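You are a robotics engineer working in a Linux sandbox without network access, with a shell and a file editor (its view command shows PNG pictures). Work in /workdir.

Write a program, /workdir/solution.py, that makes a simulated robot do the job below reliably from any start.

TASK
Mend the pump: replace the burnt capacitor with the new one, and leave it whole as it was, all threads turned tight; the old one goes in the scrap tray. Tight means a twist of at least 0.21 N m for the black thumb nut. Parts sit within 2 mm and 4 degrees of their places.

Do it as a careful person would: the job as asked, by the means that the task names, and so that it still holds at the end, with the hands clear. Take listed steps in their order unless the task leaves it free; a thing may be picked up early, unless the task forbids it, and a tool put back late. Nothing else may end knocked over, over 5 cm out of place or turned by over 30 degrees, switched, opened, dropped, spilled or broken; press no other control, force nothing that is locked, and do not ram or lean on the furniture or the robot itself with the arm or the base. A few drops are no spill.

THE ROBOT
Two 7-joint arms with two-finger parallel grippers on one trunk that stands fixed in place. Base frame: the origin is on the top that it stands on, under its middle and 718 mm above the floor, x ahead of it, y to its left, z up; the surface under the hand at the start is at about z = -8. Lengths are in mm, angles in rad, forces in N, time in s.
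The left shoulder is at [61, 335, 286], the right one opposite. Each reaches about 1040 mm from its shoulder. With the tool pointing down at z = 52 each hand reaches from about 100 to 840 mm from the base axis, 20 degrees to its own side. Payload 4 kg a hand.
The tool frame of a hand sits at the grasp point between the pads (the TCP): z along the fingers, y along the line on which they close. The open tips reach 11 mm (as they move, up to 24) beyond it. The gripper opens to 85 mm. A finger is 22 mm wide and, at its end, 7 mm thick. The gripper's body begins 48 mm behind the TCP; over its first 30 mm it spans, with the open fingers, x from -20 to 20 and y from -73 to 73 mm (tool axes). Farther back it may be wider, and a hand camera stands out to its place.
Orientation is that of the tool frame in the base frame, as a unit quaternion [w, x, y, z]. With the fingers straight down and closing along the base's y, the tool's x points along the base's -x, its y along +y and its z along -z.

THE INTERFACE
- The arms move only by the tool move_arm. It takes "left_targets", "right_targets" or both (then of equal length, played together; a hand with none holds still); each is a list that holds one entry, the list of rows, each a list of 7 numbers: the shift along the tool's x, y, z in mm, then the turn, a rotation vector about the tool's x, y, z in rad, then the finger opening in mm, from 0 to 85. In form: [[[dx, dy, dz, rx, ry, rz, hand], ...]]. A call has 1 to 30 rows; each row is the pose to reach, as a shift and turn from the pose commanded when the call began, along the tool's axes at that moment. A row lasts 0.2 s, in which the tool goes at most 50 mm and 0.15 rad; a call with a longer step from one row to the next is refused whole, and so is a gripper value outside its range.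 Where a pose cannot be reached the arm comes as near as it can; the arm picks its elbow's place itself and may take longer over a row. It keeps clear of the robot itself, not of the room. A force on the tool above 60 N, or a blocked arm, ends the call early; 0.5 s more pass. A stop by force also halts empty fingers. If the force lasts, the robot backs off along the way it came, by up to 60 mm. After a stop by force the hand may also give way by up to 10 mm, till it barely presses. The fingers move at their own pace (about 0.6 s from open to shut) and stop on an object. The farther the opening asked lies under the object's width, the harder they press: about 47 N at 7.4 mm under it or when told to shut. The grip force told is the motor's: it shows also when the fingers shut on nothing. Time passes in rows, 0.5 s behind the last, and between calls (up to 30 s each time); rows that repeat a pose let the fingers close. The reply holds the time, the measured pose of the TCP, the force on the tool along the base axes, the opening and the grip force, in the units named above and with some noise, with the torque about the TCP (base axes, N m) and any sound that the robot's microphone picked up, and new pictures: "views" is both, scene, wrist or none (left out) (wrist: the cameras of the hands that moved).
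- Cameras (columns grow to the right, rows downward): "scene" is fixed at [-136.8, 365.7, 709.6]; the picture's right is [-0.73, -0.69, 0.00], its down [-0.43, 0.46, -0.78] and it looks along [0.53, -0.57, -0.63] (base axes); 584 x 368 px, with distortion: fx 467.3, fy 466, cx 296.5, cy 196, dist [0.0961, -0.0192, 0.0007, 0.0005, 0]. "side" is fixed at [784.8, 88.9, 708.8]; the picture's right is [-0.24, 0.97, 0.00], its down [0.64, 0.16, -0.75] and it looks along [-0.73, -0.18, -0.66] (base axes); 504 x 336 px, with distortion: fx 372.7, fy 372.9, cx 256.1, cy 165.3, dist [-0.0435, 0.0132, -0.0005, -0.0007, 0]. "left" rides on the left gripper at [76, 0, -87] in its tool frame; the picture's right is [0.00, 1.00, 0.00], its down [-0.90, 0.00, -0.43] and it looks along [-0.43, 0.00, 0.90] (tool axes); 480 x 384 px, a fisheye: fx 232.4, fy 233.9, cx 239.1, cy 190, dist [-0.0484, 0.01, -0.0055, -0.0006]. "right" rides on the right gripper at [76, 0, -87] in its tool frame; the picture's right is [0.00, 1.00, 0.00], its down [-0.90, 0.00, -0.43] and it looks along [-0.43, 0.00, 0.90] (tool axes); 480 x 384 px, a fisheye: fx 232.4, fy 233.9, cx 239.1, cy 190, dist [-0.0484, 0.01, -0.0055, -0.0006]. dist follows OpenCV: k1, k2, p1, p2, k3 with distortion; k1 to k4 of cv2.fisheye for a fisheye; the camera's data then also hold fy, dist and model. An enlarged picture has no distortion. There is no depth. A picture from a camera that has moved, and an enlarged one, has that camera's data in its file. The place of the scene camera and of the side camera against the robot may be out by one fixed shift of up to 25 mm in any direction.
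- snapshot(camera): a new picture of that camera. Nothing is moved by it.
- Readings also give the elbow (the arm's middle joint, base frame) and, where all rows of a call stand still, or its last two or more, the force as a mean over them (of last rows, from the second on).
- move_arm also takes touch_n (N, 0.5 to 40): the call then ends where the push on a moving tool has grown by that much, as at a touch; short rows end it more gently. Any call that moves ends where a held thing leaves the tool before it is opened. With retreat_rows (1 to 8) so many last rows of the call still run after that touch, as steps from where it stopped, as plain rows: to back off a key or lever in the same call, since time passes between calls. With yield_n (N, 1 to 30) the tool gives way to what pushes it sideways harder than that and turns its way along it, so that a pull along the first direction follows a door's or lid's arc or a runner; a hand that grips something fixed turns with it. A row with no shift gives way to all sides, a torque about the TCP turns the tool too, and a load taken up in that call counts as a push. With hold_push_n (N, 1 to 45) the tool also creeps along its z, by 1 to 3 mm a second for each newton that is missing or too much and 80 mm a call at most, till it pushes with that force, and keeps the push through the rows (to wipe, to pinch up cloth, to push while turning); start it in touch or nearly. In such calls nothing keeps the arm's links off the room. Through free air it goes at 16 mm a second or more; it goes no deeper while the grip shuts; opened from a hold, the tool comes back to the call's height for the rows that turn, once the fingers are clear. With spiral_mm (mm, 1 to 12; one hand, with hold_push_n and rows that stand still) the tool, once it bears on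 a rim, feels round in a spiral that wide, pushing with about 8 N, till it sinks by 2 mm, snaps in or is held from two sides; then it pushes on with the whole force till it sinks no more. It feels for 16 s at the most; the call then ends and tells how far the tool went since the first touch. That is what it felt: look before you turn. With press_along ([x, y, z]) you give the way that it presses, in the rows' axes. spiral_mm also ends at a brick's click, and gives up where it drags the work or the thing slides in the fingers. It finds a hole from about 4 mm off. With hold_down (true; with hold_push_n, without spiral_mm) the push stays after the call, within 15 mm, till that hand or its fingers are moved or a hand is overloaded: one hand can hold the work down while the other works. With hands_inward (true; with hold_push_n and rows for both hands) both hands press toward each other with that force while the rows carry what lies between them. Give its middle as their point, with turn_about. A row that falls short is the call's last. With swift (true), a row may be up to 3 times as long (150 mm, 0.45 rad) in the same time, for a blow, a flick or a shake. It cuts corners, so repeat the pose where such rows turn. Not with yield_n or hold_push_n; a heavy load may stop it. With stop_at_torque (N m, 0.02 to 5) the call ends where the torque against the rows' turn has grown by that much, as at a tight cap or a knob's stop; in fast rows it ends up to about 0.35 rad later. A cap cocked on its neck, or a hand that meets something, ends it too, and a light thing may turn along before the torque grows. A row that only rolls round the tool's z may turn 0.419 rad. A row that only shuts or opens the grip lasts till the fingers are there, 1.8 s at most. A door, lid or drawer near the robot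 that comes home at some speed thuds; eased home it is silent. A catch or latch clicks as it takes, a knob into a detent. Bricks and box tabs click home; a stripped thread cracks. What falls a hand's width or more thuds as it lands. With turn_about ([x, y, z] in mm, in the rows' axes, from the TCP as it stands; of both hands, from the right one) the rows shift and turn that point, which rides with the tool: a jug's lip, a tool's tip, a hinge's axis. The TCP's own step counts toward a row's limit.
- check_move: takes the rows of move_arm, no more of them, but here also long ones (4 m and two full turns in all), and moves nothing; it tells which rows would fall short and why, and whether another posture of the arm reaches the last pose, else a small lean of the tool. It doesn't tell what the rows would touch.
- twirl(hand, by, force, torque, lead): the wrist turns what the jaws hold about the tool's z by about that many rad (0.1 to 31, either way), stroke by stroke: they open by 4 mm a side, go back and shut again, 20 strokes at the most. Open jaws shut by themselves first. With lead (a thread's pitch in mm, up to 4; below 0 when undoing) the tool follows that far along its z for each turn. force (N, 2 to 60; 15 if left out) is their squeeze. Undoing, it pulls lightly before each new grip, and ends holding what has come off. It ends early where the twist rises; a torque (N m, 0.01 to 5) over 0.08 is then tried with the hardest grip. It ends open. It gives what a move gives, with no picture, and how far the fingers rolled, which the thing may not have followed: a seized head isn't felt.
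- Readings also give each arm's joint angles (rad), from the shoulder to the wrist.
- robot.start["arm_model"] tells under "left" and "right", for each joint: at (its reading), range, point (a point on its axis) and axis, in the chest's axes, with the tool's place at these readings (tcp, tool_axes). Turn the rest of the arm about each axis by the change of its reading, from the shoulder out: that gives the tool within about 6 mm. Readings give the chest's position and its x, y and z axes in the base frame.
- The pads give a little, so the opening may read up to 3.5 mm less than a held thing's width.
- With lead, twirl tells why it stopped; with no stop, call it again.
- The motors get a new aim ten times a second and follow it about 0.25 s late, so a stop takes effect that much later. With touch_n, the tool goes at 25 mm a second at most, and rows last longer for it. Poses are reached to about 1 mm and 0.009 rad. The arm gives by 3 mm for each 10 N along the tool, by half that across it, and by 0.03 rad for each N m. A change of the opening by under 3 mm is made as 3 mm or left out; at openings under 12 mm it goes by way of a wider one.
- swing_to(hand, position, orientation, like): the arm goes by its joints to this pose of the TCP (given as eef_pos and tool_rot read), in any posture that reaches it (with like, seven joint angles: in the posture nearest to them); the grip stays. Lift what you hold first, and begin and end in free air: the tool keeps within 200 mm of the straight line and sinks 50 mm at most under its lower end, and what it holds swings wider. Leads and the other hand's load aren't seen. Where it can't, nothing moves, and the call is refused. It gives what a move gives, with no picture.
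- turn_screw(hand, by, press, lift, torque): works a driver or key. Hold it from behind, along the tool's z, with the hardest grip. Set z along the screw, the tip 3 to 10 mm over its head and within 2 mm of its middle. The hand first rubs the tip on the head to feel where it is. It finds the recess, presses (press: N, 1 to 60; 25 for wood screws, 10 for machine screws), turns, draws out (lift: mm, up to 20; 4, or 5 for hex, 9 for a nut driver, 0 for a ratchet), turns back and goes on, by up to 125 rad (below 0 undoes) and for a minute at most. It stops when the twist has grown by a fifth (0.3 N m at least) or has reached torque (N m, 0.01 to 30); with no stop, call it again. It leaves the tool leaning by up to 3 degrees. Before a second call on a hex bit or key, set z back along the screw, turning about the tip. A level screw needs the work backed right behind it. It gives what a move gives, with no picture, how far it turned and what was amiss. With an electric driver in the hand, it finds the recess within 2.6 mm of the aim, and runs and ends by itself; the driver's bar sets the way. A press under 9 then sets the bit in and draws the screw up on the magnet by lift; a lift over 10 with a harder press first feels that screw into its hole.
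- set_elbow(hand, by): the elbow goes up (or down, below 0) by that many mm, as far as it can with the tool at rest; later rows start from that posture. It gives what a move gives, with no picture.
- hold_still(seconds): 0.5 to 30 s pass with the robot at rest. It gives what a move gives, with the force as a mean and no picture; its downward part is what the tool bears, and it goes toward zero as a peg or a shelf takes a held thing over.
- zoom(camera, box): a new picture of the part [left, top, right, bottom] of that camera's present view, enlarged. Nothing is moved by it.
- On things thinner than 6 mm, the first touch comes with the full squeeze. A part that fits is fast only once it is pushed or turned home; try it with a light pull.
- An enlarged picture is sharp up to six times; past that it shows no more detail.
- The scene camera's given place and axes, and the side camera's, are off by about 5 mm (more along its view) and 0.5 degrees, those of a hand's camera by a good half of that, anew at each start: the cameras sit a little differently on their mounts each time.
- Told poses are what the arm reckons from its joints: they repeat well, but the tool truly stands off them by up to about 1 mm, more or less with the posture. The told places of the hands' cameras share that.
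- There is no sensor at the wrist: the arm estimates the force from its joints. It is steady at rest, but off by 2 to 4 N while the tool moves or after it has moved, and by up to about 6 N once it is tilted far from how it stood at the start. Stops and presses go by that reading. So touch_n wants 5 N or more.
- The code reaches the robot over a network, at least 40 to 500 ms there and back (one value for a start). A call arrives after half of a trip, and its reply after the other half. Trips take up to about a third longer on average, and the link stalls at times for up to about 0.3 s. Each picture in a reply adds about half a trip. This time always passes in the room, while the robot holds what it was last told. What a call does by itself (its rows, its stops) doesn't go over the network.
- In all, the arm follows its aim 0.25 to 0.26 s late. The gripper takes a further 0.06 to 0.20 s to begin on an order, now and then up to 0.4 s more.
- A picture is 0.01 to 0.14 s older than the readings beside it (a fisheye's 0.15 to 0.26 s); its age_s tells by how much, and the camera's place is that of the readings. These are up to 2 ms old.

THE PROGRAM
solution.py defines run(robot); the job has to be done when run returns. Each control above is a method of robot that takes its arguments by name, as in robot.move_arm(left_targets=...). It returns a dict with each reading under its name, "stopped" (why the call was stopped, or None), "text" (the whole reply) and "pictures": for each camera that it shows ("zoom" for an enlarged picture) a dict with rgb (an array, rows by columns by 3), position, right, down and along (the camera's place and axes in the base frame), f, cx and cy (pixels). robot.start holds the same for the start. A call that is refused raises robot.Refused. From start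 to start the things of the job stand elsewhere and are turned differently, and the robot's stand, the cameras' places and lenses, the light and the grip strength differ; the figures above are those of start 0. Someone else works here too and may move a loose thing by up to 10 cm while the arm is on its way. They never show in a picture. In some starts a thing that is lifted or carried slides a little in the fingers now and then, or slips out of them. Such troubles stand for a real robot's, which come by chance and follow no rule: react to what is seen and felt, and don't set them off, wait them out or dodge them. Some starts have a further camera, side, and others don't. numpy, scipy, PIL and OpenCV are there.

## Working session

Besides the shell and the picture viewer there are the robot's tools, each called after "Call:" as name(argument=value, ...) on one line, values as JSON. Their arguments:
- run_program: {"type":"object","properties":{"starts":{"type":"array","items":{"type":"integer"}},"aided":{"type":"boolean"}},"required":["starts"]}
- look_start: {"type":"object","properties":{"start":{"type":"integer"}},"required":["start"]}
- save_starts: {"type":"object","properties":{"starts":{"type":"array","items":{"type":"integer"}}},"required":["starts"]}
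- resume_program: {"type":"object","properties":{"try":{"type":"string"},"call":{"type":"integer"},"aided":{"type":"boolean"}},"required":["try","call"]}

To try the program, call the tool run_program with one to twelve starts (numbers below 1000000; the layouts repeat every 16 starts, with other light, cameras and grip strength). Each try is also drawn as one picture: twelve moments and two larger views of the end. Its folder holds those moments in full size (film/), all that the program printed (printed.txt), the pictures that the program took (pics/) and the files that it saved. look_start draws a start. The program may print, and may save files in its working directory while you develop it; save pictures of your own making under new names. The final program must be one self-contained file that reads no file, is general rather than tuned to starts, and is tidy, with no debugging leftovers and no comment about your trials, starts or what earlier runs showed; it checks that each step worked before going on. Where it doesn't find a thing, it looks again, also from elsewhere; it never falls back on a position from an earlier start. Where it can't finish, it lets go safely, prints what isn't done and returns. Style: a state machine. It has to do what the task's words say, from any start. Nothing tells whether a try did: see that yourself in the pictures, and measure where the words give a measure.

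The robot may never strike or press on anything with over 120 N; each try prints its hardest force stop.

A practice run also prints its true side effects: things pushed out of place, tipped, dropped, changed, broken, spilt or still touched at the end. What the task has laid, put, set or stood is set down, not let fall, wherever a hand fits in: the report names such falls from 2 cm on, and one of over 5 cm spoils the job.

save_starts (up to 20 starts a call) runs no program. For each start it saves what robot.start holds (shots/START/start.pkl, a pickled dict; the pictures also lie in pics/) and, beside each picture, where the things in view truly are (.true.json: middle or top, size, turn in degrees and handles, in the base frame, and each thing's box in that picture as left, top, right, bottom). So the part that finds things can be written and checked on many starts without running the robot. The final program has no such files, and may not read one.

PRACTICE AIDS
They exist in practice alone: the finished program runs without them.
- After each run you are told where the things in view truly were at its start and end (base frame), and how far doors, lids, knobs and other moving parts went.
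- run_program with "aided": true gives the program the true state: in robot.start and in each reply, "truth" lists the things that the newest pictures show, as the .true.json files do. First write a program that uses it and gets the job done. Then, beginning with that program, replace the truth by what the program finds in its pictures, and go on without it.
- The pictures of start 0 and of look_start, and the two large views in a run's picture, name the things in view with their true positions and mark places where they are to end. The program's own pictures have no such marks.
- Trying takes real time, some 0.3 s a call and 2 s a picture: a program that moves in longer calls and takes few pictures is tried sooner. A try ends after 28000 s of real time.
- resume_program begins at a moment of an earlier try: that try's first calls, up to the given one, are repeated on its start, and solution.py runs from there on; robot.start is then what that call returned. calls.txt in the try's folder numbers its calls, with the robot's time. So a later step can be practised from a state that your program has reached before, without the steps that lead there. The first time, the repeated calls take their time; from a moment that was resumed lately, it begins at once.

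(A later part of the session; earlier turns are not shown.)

View /workdir/view/scene0.png

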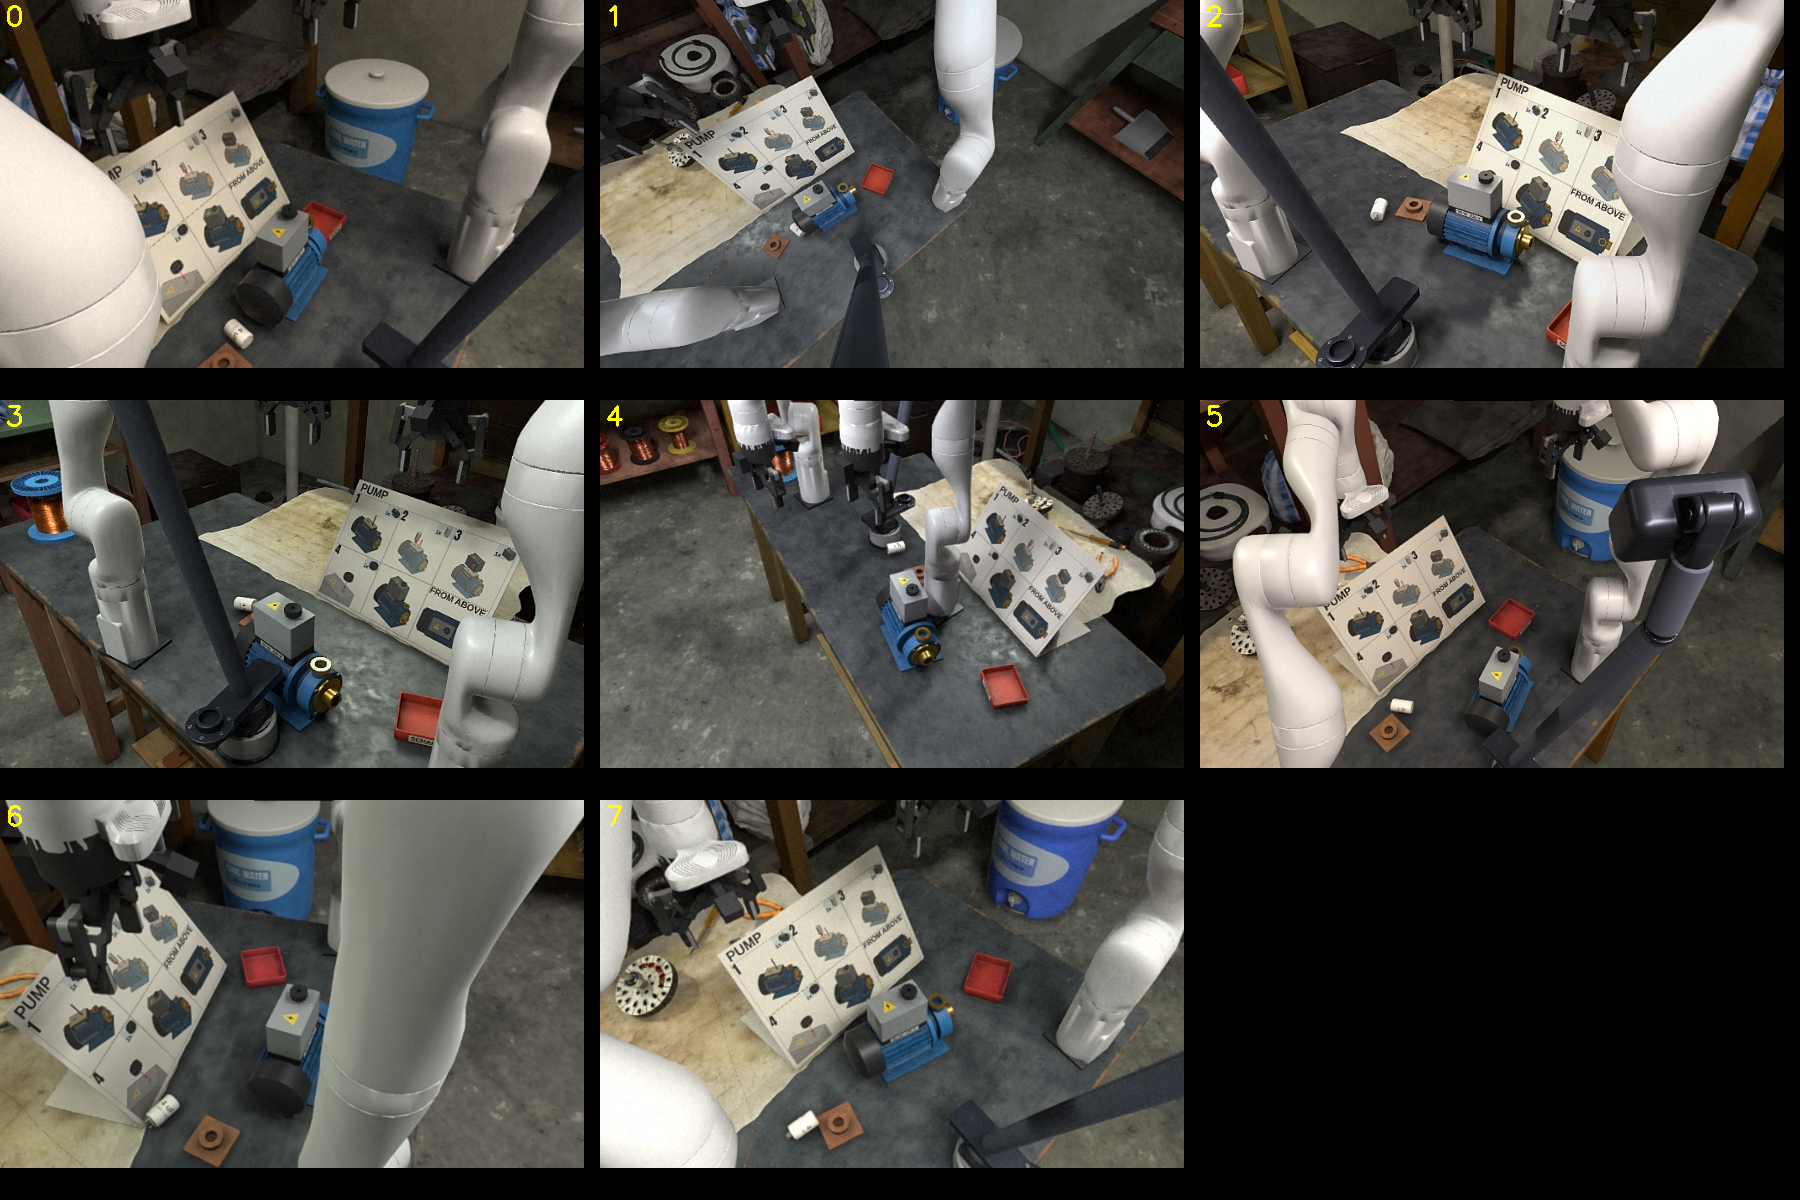

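View /workdir/view/left0.png

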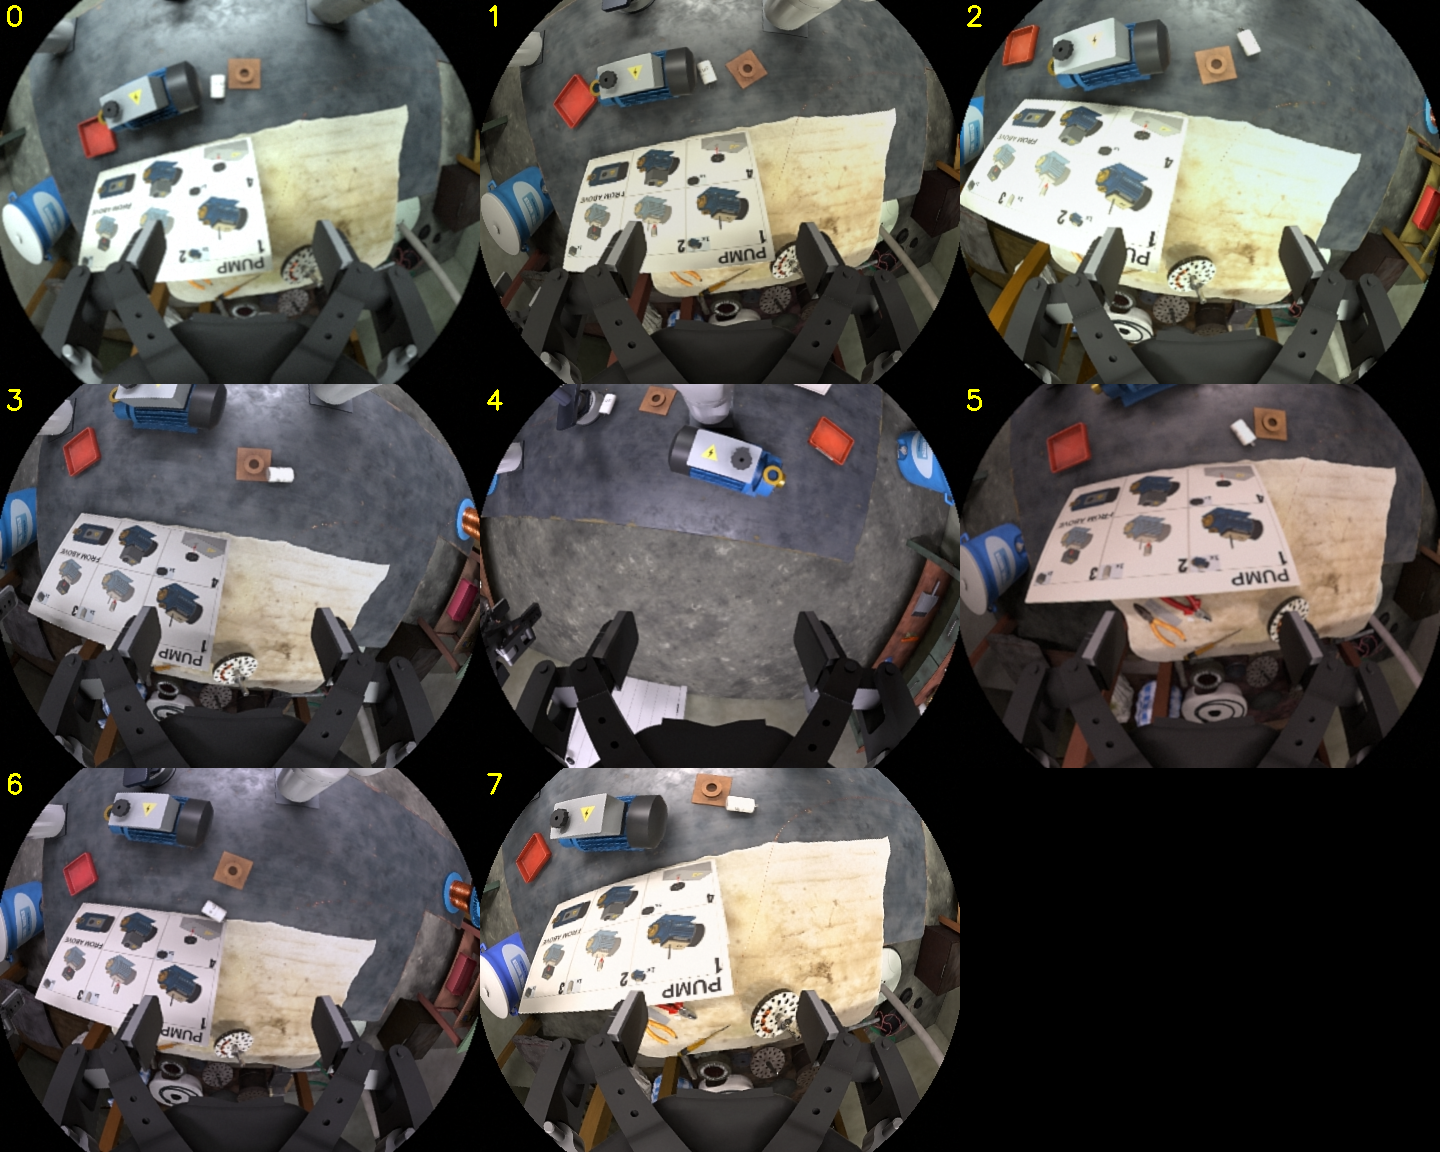

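View /workdir/view/left1.png

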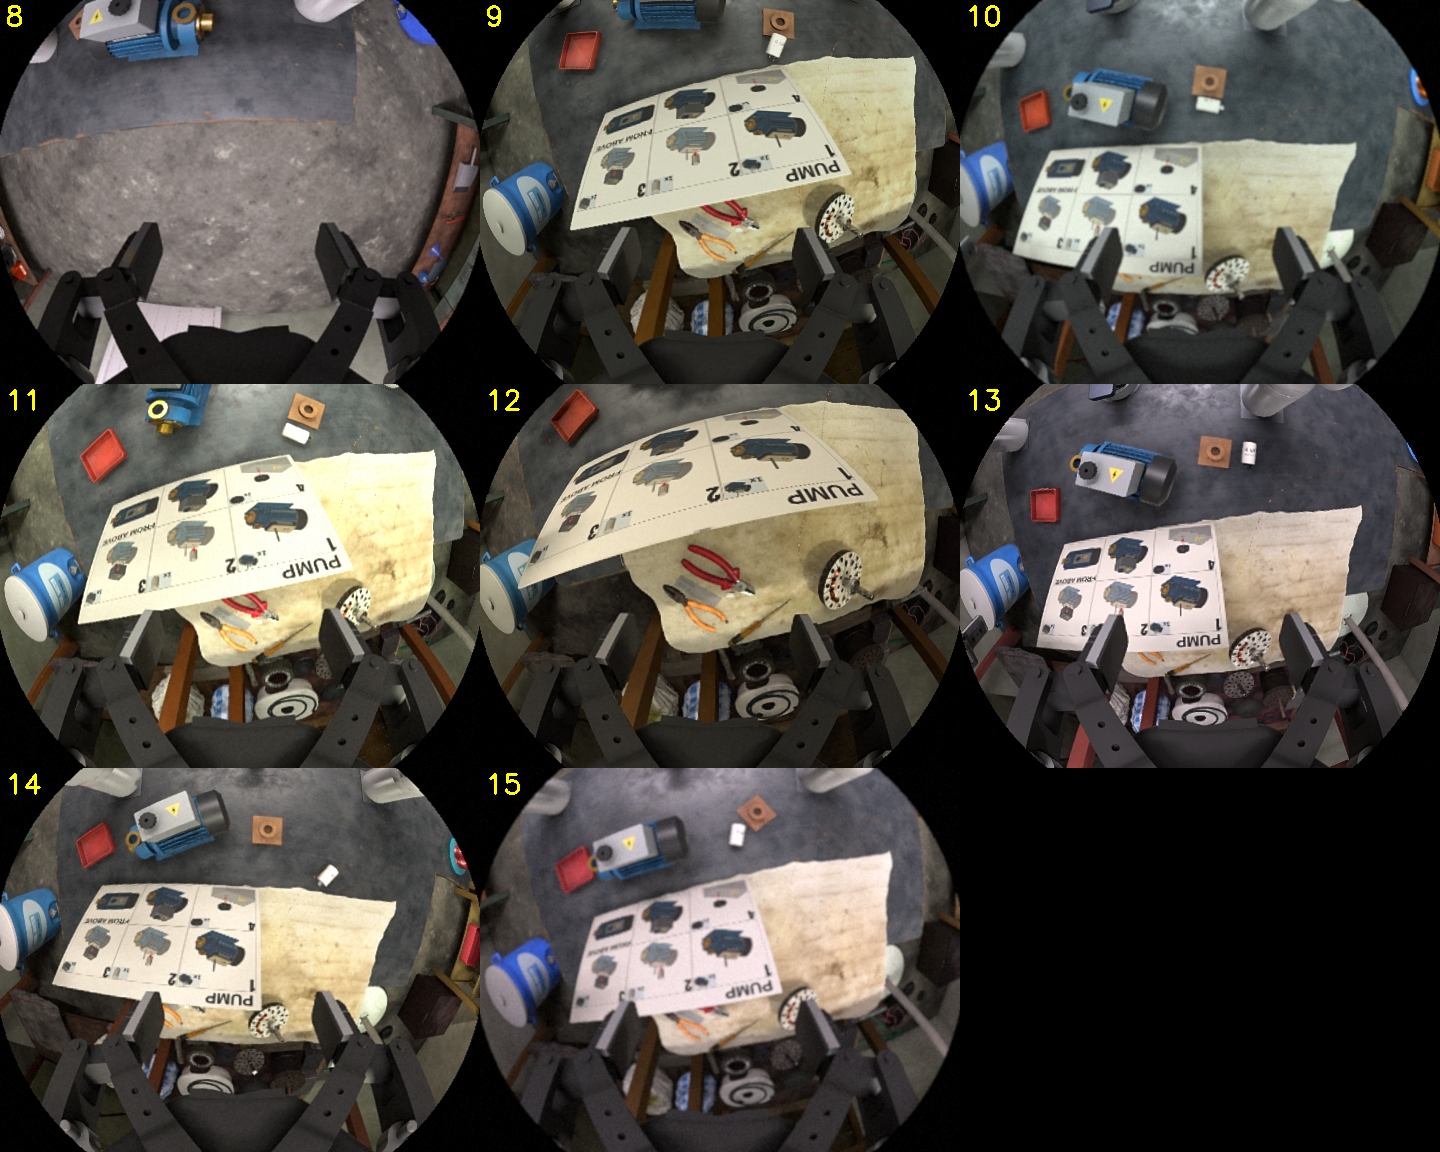

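View /workdir/view/scene1.png

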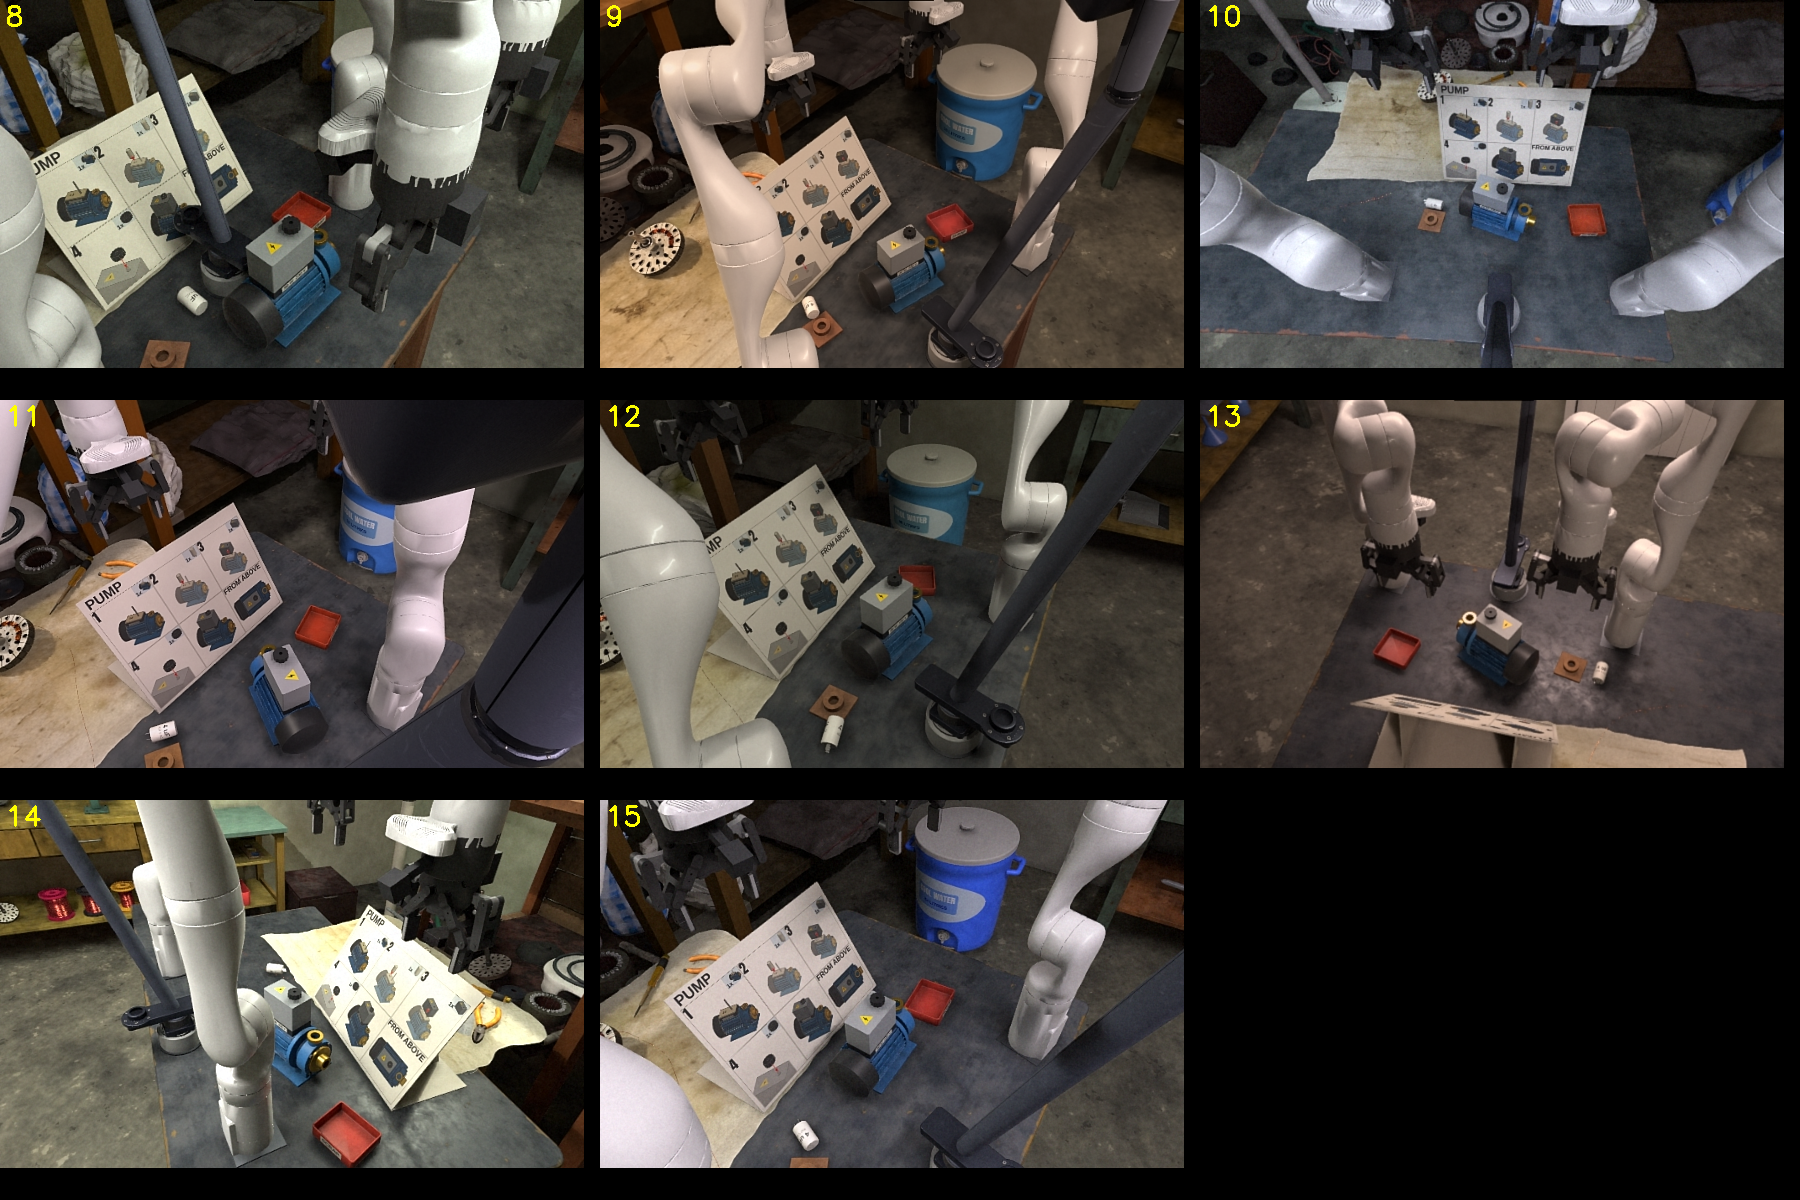

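```bash
cd /workdir; python3 -c "
import pickle
for s in range(16):
    d=pickle.load(open(f'shots/{s}/start.pkl','rb'))
    print(s,d['left_eef_pos'],d['left_tool_rot'],d['right_eef_pos'],d['right_tool_rot'],d['chest position'],list(d['pictures']))
    print('    ',d['left_joint angles'],d['right_joint angles'], d['pictures']['left']['f'],d['pictures']['left']['rgb'].shape, d['pictures']['scene']['position'], d['pictures']['side']['position'], d['arm_model']['left']['point'][0])
"
```

```text
0 [349.7, 139.0, 392.3] [0.0, -0.001, 1.0, 0.0] [327.6, -185.0, 440.7] [0.0, 0.0, 1.0, 0.0] [0.0, -0.1, 285.7] ['scene', 'right', 'left', 'side']
     [0.234, 0.096, -0.387, 1.492, 0.037, 1.562, 2.52] [0.49, -0.017, 0.0, 1.449, 0.0, 1.709, 2.649] 232.4 (384, 480, 3) [-136.8  365.7  709.6] [784.8  88.9 708.8] [60.0, 330.0, -128.3]
1 [322.8, 193.6, 405.5] [0.001, 0.0, 1.0, 0.0] [453.9, -75.3, 375.3] [0.001, 0.0, 1.0, 0.0] [-0.1, -0.0, 285.8] ['scene', 'right', 'left', 'side']
     [0.464, -0.044, -0.009, 1.587, 0.0, 1.597, 2.667] [0.417, 0.391, -0.253, 1.164, 0.096, 1.597, 2.492] 232.4 (384, 480, 3) [-102.9  -33.5  773.4] [972.4 175.8 982.8] [60.0, 330.0, -128.3]
2 [436.8, 144.9, 359.5] [0.001, 0.0, 1.0, -0.001] [327.4, -185.4, 419.6] [0.0, 0.0, 1.0, 0.0] [-0.1, -0.1, 285.7] ['scene', 'right', 'left', 'side']
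     [-0.007, 0.318, -0.656, 1.377, 0.192, 1.508, 2.506] [0.483, -0.023, -0.009, 1.52, 0.0, 1.642, 2.649] 232.4 (384, 480, 3) [-329.3 -360.   751.4] [809.6  87.8 750.4] [60.0, 330.0, -128.3]
3 [350.5, 135.4, 389.1] [0.001, 0.0, 1.0, 0.0] [352.7, -131.2, 373.5] [0.0, 0.0, 1.0, 0.0] [0.1, -0.1, 285.7] ['scene', 'right', 'left', 'side']
     [0.096, 0.115, -0.56, 1.492, 0.063, 1.552, 2.485] [0.243, 0.113, -0.4, 1.534, 0.045, 1.503, 2.499] 232.4 (384, 480, 3) [-439.2 -366.5  698.9] [-792.7 1436.4 1407.9] [60.0, 330.0, -128.3]
4 [300.2, 348.3, 472.1] [0.0, 0.0, 1.0, 0.0] [372.9, 50.8, 364.8] [0.0, 0.001, 1.0, 0.001] [-0.0, -0.1, 285.7] ['scene', 'right', 'left', 'side']
     [-1.058, -0.199, -0.705, 1.447, -0.133, 1.845, -2.815] [0.885, 0.438, 0.01, 1.11, -0.005, 1.593, 2.264] 232.4 (384, 480, 3) [ 754.3 1029.4 1102.1] [-323.6 1314.4 1447.3] [60.0, 330.0, -128.3]
5 [459.6, -11.2, 380.4] [0.0, 0.0, 1.0, 0.0] [308.6, -447.9, 433.0] [0.0, 0.001, 1.0, 0.0] [0.1, -0.1, 285.7] ['scene', 'right', 'left', 'side']
     [0.709, 0.532, 0.01, 0.904, -0.005, 1.705, 2.442] [-0.834, -0.086, -0.339, 1.531, -0.028, 1.691, -2.649] 232.4 (384, 480, 3) [-254.3  318.7 1142.8] [1094.5 -235.4 1464.7] [60.0, 330.0, -128.3]
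6 [318.5, 200.1, 436.0] [0.0, 0.0, 1.0, 0.0] [358.5, -114.1, 393.5] [0.0, 0.0, 1.0, 0.0] [0.1, -0.1, 285.7] ['scene', 'right', 'left', 'side']
     [0.576, -0.056, 0.105, 1.501, 0.005, 1.696, 2.672] [0.279, 0.15, -0.414, 1.431, 0.061, 1.573, 2.454] 232.4 (384, 480, 3) [102.  563.9 812.4] [-283.8  123.7 1317.5] [60.0, 330.0, -128.3]
7 [424.2, 177.0, 363.9] [0.0, 0.0, 1.0, 0.0] [344.0, -153.3, 413.4] [0.0, 0.0, 1.0, 0.0] [0.0, 0.1, 285.7] ['scene', 'right', 'left', 'side']
     [-0.009, 0.236, -0.529, 1.44, 0.119, 1.499, 2.627] [0.225, 0.063, -0.354, 1.459, 0.023, 1.625, 2.562] 232.4 (384, 480, 3) [-108.9  271.1  893.5] [-422.9  569.8 1505.6] [60.0, 330.0, -128.3]
8 [332.6, 175.1, 370.6] [-0.001, 0.0, 1.0, 0.0] [364.7, -89.6, 382.1] [0.0, -0.001, 1.0, 0.0] [-0.1, 0.1, 286.0] ['scene', 'right', 'left', 'side']
     [0.501, 0.002, -0.01, 1.653, 0.0, 1.489, 2.628] [0.419, 0.192, -0.311, 1.414, 0.059, 1.545, 2.417] 232.4 (384, 480, 3) [ 477.6 -400.2  788.8] [-108.7 -380.8  855.5] [60.0, 330.0, -128.3]
9 [457.5, 51.0, 389.8] [0.001, -0.001, 1.0, 0.001] [435.8, -324.9, 376.4] [0.0, 0.0, 1.0, 0.0] [0.1, -0.1, 285.8] ['scene', 'right', 'left', 'side']
     [0.442, 0.442, -0.305, 1.045, 0.131, 1.67, 2.435] [-0.911, 0.569, -1.607, 1.449, 0.572, 1.693, 2.515] 232.4 (384, 480, 3) [-337.9  451.5 1029. ] [754.8 -97.4 779.1] [60.0, 330.0, -128.3]
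10 [327.4, 185.8, 422.6] [0.0, -0.001, 1.0, 0.0] [361.6, -103.7, 415.3] [0.0, 0.0, 1.0, 0.0] [-0.1, 0.3, 285.9] ['scene', 'right', 'left', 'side']
     [0.478, -0.023, -0.01, 1.511, 0.0, 1.653, 2.651] [0.586, 0.154, -0.066, 1.344, 0.01, 1.644, 2.491] 232.4 (384, 480, 3) [-83.7   4.1 780.8] [746.2  35.8 797.4] [60.0, 330.0, -128.3]
11 [458.3, -39.2, 398.6] [0.0, 0.0, 1.0, 0.0] [384.5, -439.3, 444.2] [0.001, 0.002, 1.0, 0.001] [-0.0, 0.1, 285.9] ['scene', 'right', 'left', 'side']
     [0.745, 0.6, 0.002, 0.73, 0.0, 1.81, 2.398] [0.719, 0.11, 1.218, 1.368, -0.108, 1.735, -2.667] 232.4 (384, 480, 3) [-156.9  108.7  864.2] [-511.1  395.3 1459.8] [60.0, 330.0, -128.3]
12 [543.2, 18.3, 352.2] [0.0, 0.0, 1.0, 0.0] [367.7, -275.4, 367.1] [0.0, -0.002, 1.0, 0.0] [-0.0, -0.1, 285.7] ['scene', 'right', 'left', 'side']
     [0.454, 0.702, -0.33, 0.726, 0.215, 1.737, 2.466] [2.124, -0.641, 1.145, 1.691, 0.581, 1.719, 2.173] 232.4 (384, 480, 3) [-172.   390.4  707. ] [  51.9 -505.4  861.9] [60.0, 330.0, -128.3]
13 [324.0, 191.5, 440.7] [0.0, -0.001, 1.0, -0.001] [363.3, -98.4, 413.4] [0.0, 0.0, 1.0, 0.001] [-0.0, -0.1, 285.8] ['scene', 'right', 'left', 'side']
     [0.478, -0.031, 0.0, 1.463, 0.0, 1.71, 2.662] [0.597, 0.164, -0.063, 1.337, 0.01, 1.639, 2.482] 232.4 (384, 480, 3) [ 866.   221.8 1165.8] [ -97.9   64.2 1009.3] [60.0, 330.0, -128.3]
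14 [374.4, -39.7, 463.0] [0.0, 0.0, 1.0, 0.0] [299.9, -452.8, 427.8] [-0.001, 0.001, 1.0, 0.001] [-0.1, -0.1, 285.6] ['scene', 'right', 'left', 'side']
     [0.986, 0.471, 0.281, 0.742, -0.134, 1.941, 2.358] [-0.873, -0.099, -0.339, 1.559, -0.033, 1.677, -2.611] 232.4 (384, 480, 3) [ -80.6 -798.6  717.4] [851.8 180.9 668.5] [60.0, 330.0, -128.3]
15 [362.3, 100.0, 440.5] [0.0, 0.0, 1.0, 0.0] [308.9, -214.5, 432.5] [0.0, -0.001, 1.0, 0.0] [0.1, -0.0, 285.8] ['scene', 'right', 'left', 'side']
     [0.501, 0.173, -0.187, 1.243, 0.031, 1.728, 2.463] [1.52, -0.195, 0.866, 1.564, 0.15, 1.703, 2.498] 232.4 (384, 480, 3) [-114.   311.1  812.6] [ 124.6 -723.9  648.9] [60.0, 330.0, -128.3]
```

```bash
cd /workdir; cat > solution.py <<'EOF'
import numpy as np, cv2
from scipy.spatial.transform import Rotation as Rot

def save(name, pic):
    cv2.imwrite(name + '.png', pic['rgb'][:, :, ::-1])

def run(robot):
    r = robot.zoom(camera='scene', box=[235, 80, 395, 190]); save('z_all', r['pictures']['zoom'])
    print(r['text'], {k: (v if k != 'rgb' else v.shape) for k, v in r['pictures']['zoom'].items()})
    for i, b in enumerate([[236, 92, 300, 145], [275, 92, 340, 145], [325, 92, 390, 145], [236, 135, 300, 188], [275, 135, 340, 188], [320, 135, 385, 188]]):
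        r = robot.zoom(camera='scene', box=b); save('z_%d' % i, r['pictures']['zoom'])
    r = robot.zoom(camera='left', box=[225, 55, 285, 120]); save('z_cap', r['pictures']['zoom'])
    print(r['text'], {k: (v if k != 'rgb' else v.shape) for k, v in r['pictures']['zoom'].items()})
    r = robot.zoom(camera='left', box=[100, 55, 215, 140]); save('z_pump', r['pictures']['zoom'])
    r = robot.zoom(camera='left', box=[50, 140, 250, 280]); save('z_leaf', r['pictures']['zoom'])
    print(r['text'], {k: (v if k != 'rgb' else v.shape) for k, v in r['pictures']['zoom'].items()})
EOF
```

```text
(no output)
```

Call:
run_program(starts=[10], aided=true)

```text
start 10: the program ran to its end; ended at 1 s after 10 calls; force stops 0; side effects: none; picture: runs/002_start10/film.png
truly, at the start (base frame, mm): blue water pump middle [259.0, 14.0, 91.0], turned -108.0 degrees; grey terminal cover middle [263.0, 26.0, 145.0], turned -108.0 degrees; new capacitor middle [290.0, 211.0, 13.0], turned -10.0 degrees; black thumb nut middle [256.0, 4.0, 184.0], turned -108.0 degrees; scrap tray top [260.0, -241.0, 3.0], turned -85.0 degrees; water pump leaflet middle [471.0, -9.0, 126.0], turned -91.0 degrees; spares block middle [239.0, 208.0, 9.0], turned -98.0 degrees; scrap tray middle [260.0, -241.0, 12.0], turned -85.0 degrees
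truly, at the end (base frame, mm): blue water pump middle [259.0, 14.0, 91.0], turned -108.0 degrees; grey terminal cover middle [263.0, 26.0, 145.0], turned -108.0 degrees; new capacitor middle [290.0, 211.0, 13.0], turned -10.0 degrees; black thumb nut middle [256.0, 4.0, 184.0], turned -108.0 degrees; scrap tray top [260.0, -241.0, 3.0], turned -85.0 degrees; water pump leaflet middle [471.0, -9.0, 126.0], turned -91.0 degrees; spares block middle [239.0, 208.0, 9.0], turned -98.0 degrees; scrap tray middle [260.0, -241.0, 12.0], turned -85.0 degrees
3.43 times; it has an f, cx and cy of its own {'position': array([-83.7,   4.1, 780.8]), 'right': array([ 0.0547, -0.9985,  0.    ]), 'down': array([-0.8884, -0.0487, -0.4566]), 'along': array([ 0.4559,  0.025 , -0.8897]), 'f': 965.0, 'cx': 230.0, 'cy': 392.7, 'age_s': 0.044, 'rgb': (372, 584, 3)}
5.65 times; it has an f, cx and cy of its own {'position': array([252.1, 184.8, 510.8]), 'right': array([-1.2e-03,  1.0e+00, -1.0e-04]), 'down': array([0.903 , 0.0012, 0.4298]), 'along': array([ 4.298e-01,  5.000e-04, -9.030e-01]), 'f': 1312.0, 'cx': 133.9, 'cy': 887.2, 'age_s': 0.22, 'rgb': (480, 480, 3)}
1.62 times; it has an f, cx and cy of its own {'position': array([252.1, 184.8, 510.8]), 'right': array([-1.2e-03,  1.0e+00, -1.0e-04]), 'down': array([0.903 , 0.0012, 0.4298]), 'along': array([ 4.298e-01,  5.000e-04, -9.030e-01]), 'f': 375.4, 'cx': 461.0, 'cy': 187.4, 'age_s': 0.219, 'rgb': (480, 480, 3)}
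```

```bash
cd /workdir; ls -R runs | head -60; cat runs/002_start10/calls.txt; cd runs/002_start10; python3 -c "
import cv2,numpy as np
ims=[cv2.imread(f'z_{i}.png') for i in range(6)]
print([i.shape for i in ims])
ims=[cv2.resize(i,(584,480)) for i in ims]
cv2.imwrite('/workdir/view/leaf.png',np.vstack([np.hstack(ims[:3]),np.hstack(ims[3:])]))
ims=[cv2.imread(f'z_{i}.png') for i in ['cap','pump','leaf']]
cv2.imwrite('/workdir/view/z.png',np.hstack(ims))
"
```

```text
runs:
002_start10

runs/002_start10:
calls.txt
film
film.png
pics
printed.txt
solution.py
z_0.png
z_1.png
z_2.png
z_3.png
z_4.png
z_5.png
z_all.png
z_cap.png
z_leaf.png
z_pump.png

runs/002_start10/film:
00_0s.png
01_0s.png
02_0s.png
03_0s.png
04_0s.png
05_0s.png
06_1s.png
07_1s.png
08_1s.png
09_1s.png
10_1s.png
11_1s.png

runs/002_start10/pics:
000_left.json
000_left.png
000_right.json
000_right.png
000_scene.json
000_scene.png
000_side.json
000_side.png
001_zoom.json
001_zoom.png
002_zoom.json
002_zoom.png
003_zoom.json
003_zoom.png
004_zoom.json
004_zoom.png
005_zoom.json
005_zoom.png
006_zoom.json
006_zoom.png
007_zoom.json
007_zoom.png
008_zoom.json
008_zoom.png
1 0.1 s zoom
2 0.2 s zoom
3 0.3 s zoom
4 0.4 s zoom
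5 0.5 s zoom
6 0.6 s zoom
7 0.7 s zoom
8 0.8 s zoom
9 0.8 s zoom
10 0.9 s zoom
[(372, 584, 3), (372, 584, 3), (372, 584, 3), (372, 584, 3), (372, 584, 3), (372, 584, 3)]
```

View /workdir/view/leaf.png

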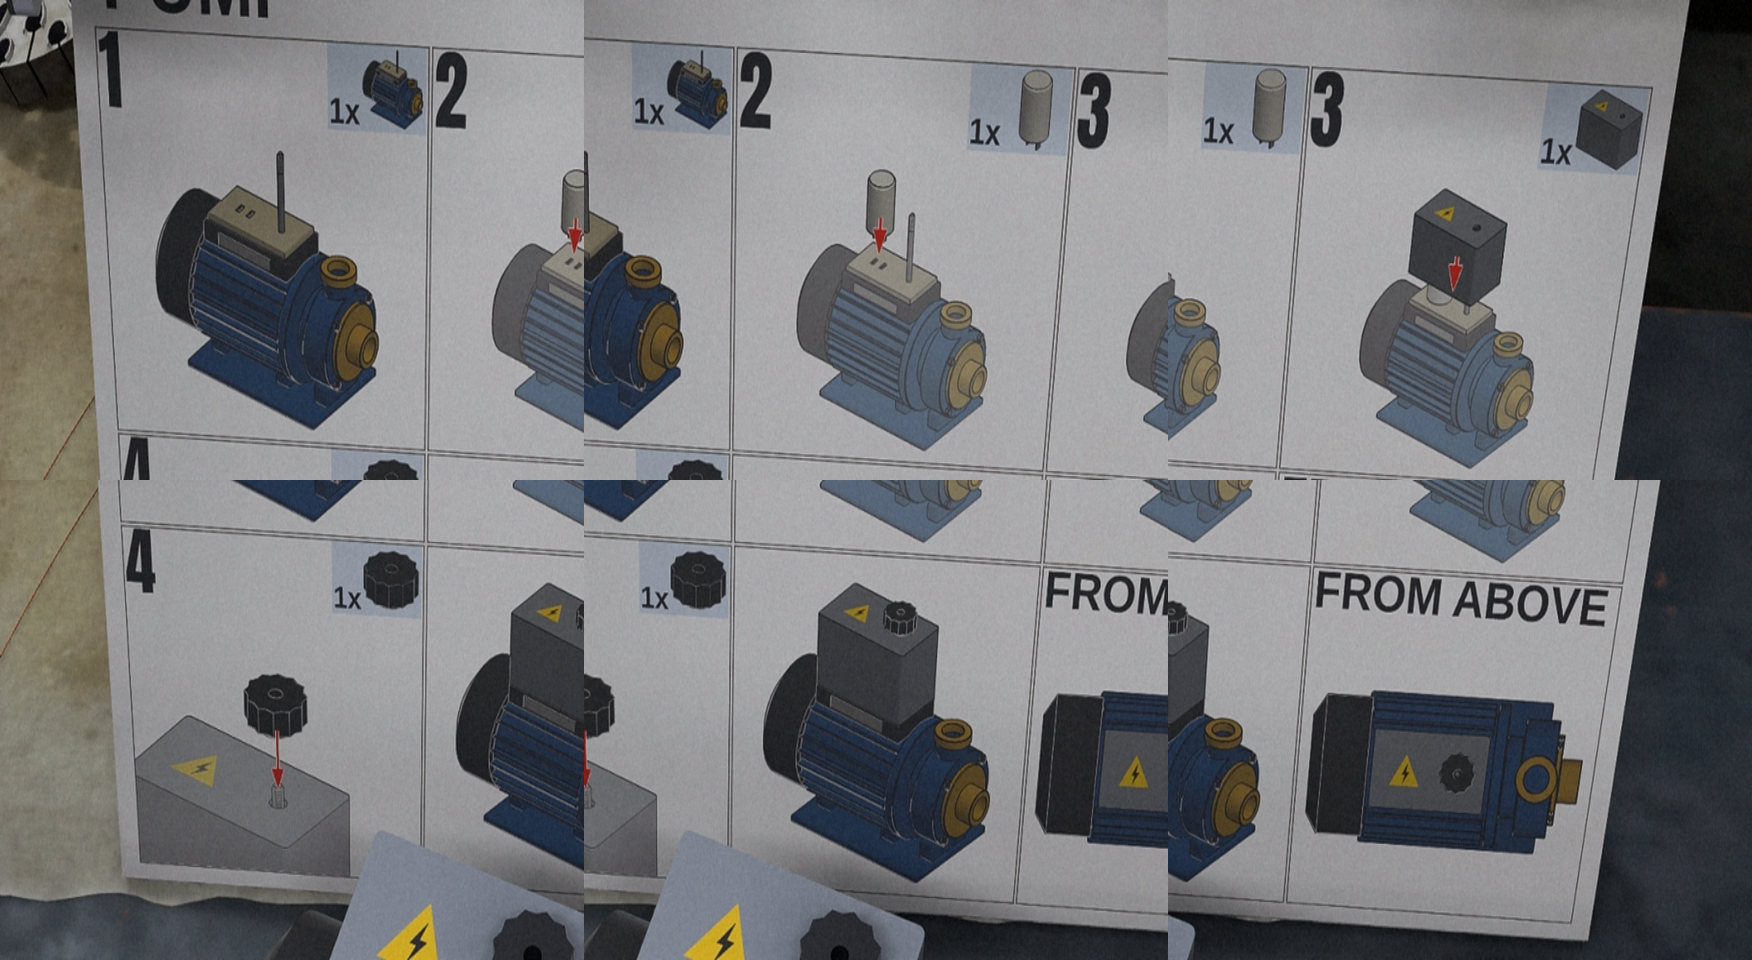

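View /workdir/view/z.png

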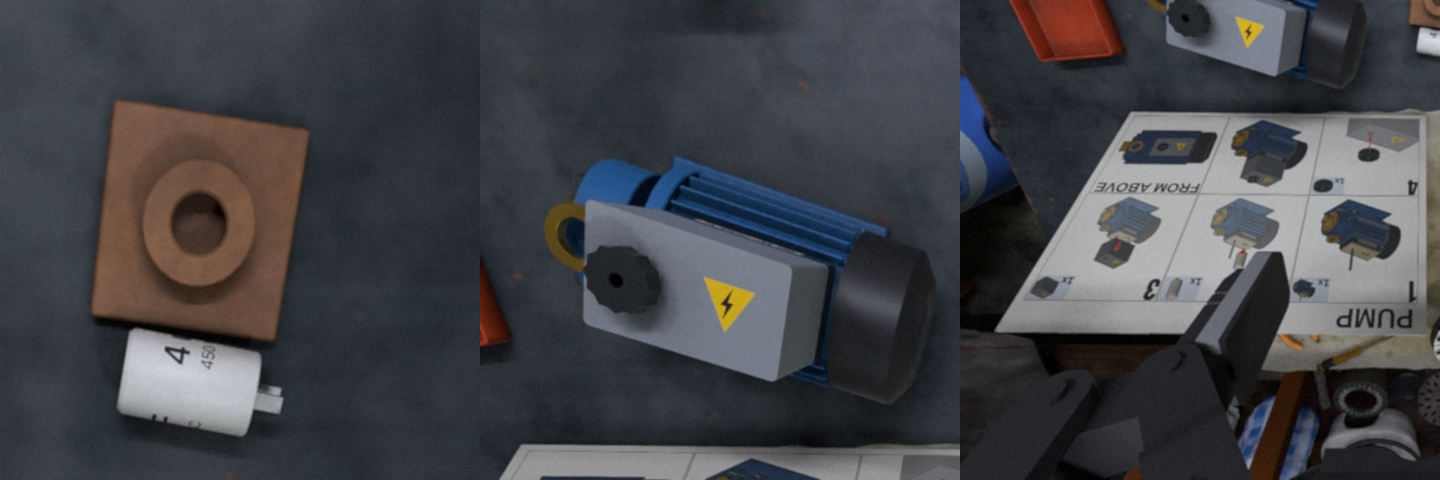

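Call:
save_starts(starts=[16,17,18,19,20,21,22,23,24,25,26,27,28,29,30,31,36,40,52,56])

```text
shots/16: start.pkl, pics/000_scene.true.json, pics/000_right.true.json, pics/000_left.true.json, pics/000_side.true.json
shots/17: start.pkl, pics/000_scene.true.json, pics/000_right.true.json, pics/000_left.true.json, pics/000_side.true.json
shots/18: start.pkl, pics/000_scene.true.json, pics/000_right.true.json, pics/000_left.true.json, pics/000_side.true.json
shots/19: start.pkl, pics/000_scene.true.json, pics/000_right.true.json, pics/000_left.true.json, pics/000_side.true.json
shots/20: start.pkl, pics/000_scene.true.json, pics/000_right.true.json, pics/000_left.true.json, pics/000_side.true.json
shots/21: start.pkl, pics/000_scene.true.json, pics/000_right.true.json, pics/000_left.true.json, pics/000_side.true.json
shots/22: start.pkl, pics/000_scene.true.json, pics/000_right.true.json, pics/000_left.true.json, pics/000_side.true.json
shots/23: start.pkl, pics/000_scene.true.json, pics/000_right.true.json, pics/000_left.true.json, pics/000_side.true.json
shots/24: start.pkl, pics/000_scene.true.json, pics/000_right.true.json, pics/000_left.true.json, pics/000_side.true.json
shots/25: start.pkl, pics/000_scene.true.json, pics/000_right.true.json, pics/000_left.true.json, pics/000_side.true.json
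shots/26: start.pkl, pics/000_scene.true.json, pics/000_right.true.json, pics/000_left.true.json, pics/000_side.true.json
shots/27: start.pkl, pics/000_scene.true.json, pics/000_right.true.json, pics/000_left.true.json, pics/000_side.true.json
shots/28: start.pkl, pics/000_scene.true.json, pics/000_right.true.json, pics/000_left.true.json, pics/000_side.true.json
shots/29: start.pkl, pics/000_scene.true.json, pics/000_right.true.json, pics/000_left.true.json, pics/000_side.true.json
shots/30: start.pkl, pics/000_scene.true.json, pics/000_right.true.json, pics/000_left.true.json, pics/000_side.true.json
shots/31: start.pkl, pics/000_scene.true.json, pics/000_right.true.json, pics/000_left.true.json, pics/000_side.true.json
shots/36: start.pkl, pics/000_scene.true.json, pics/000_right.true.json, pics/000_left.true.json, pics/000_side.true.json
shots/40: start.pkl, pics/000_scene.true.json, pics/000_right.true.json, pics/000_left.true.json, pics/000_side.true.json
shots/52: start.pkl, pics/000_scene.true.json, pics/000_right.true.json, pics/000_left.true.json, pics/000_side.true.json
shots/56: start.pkl, pics/000_scene.true.json, pics/000_right.true.json, pics/000_left.true.json, pics/000_side.true.json
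```

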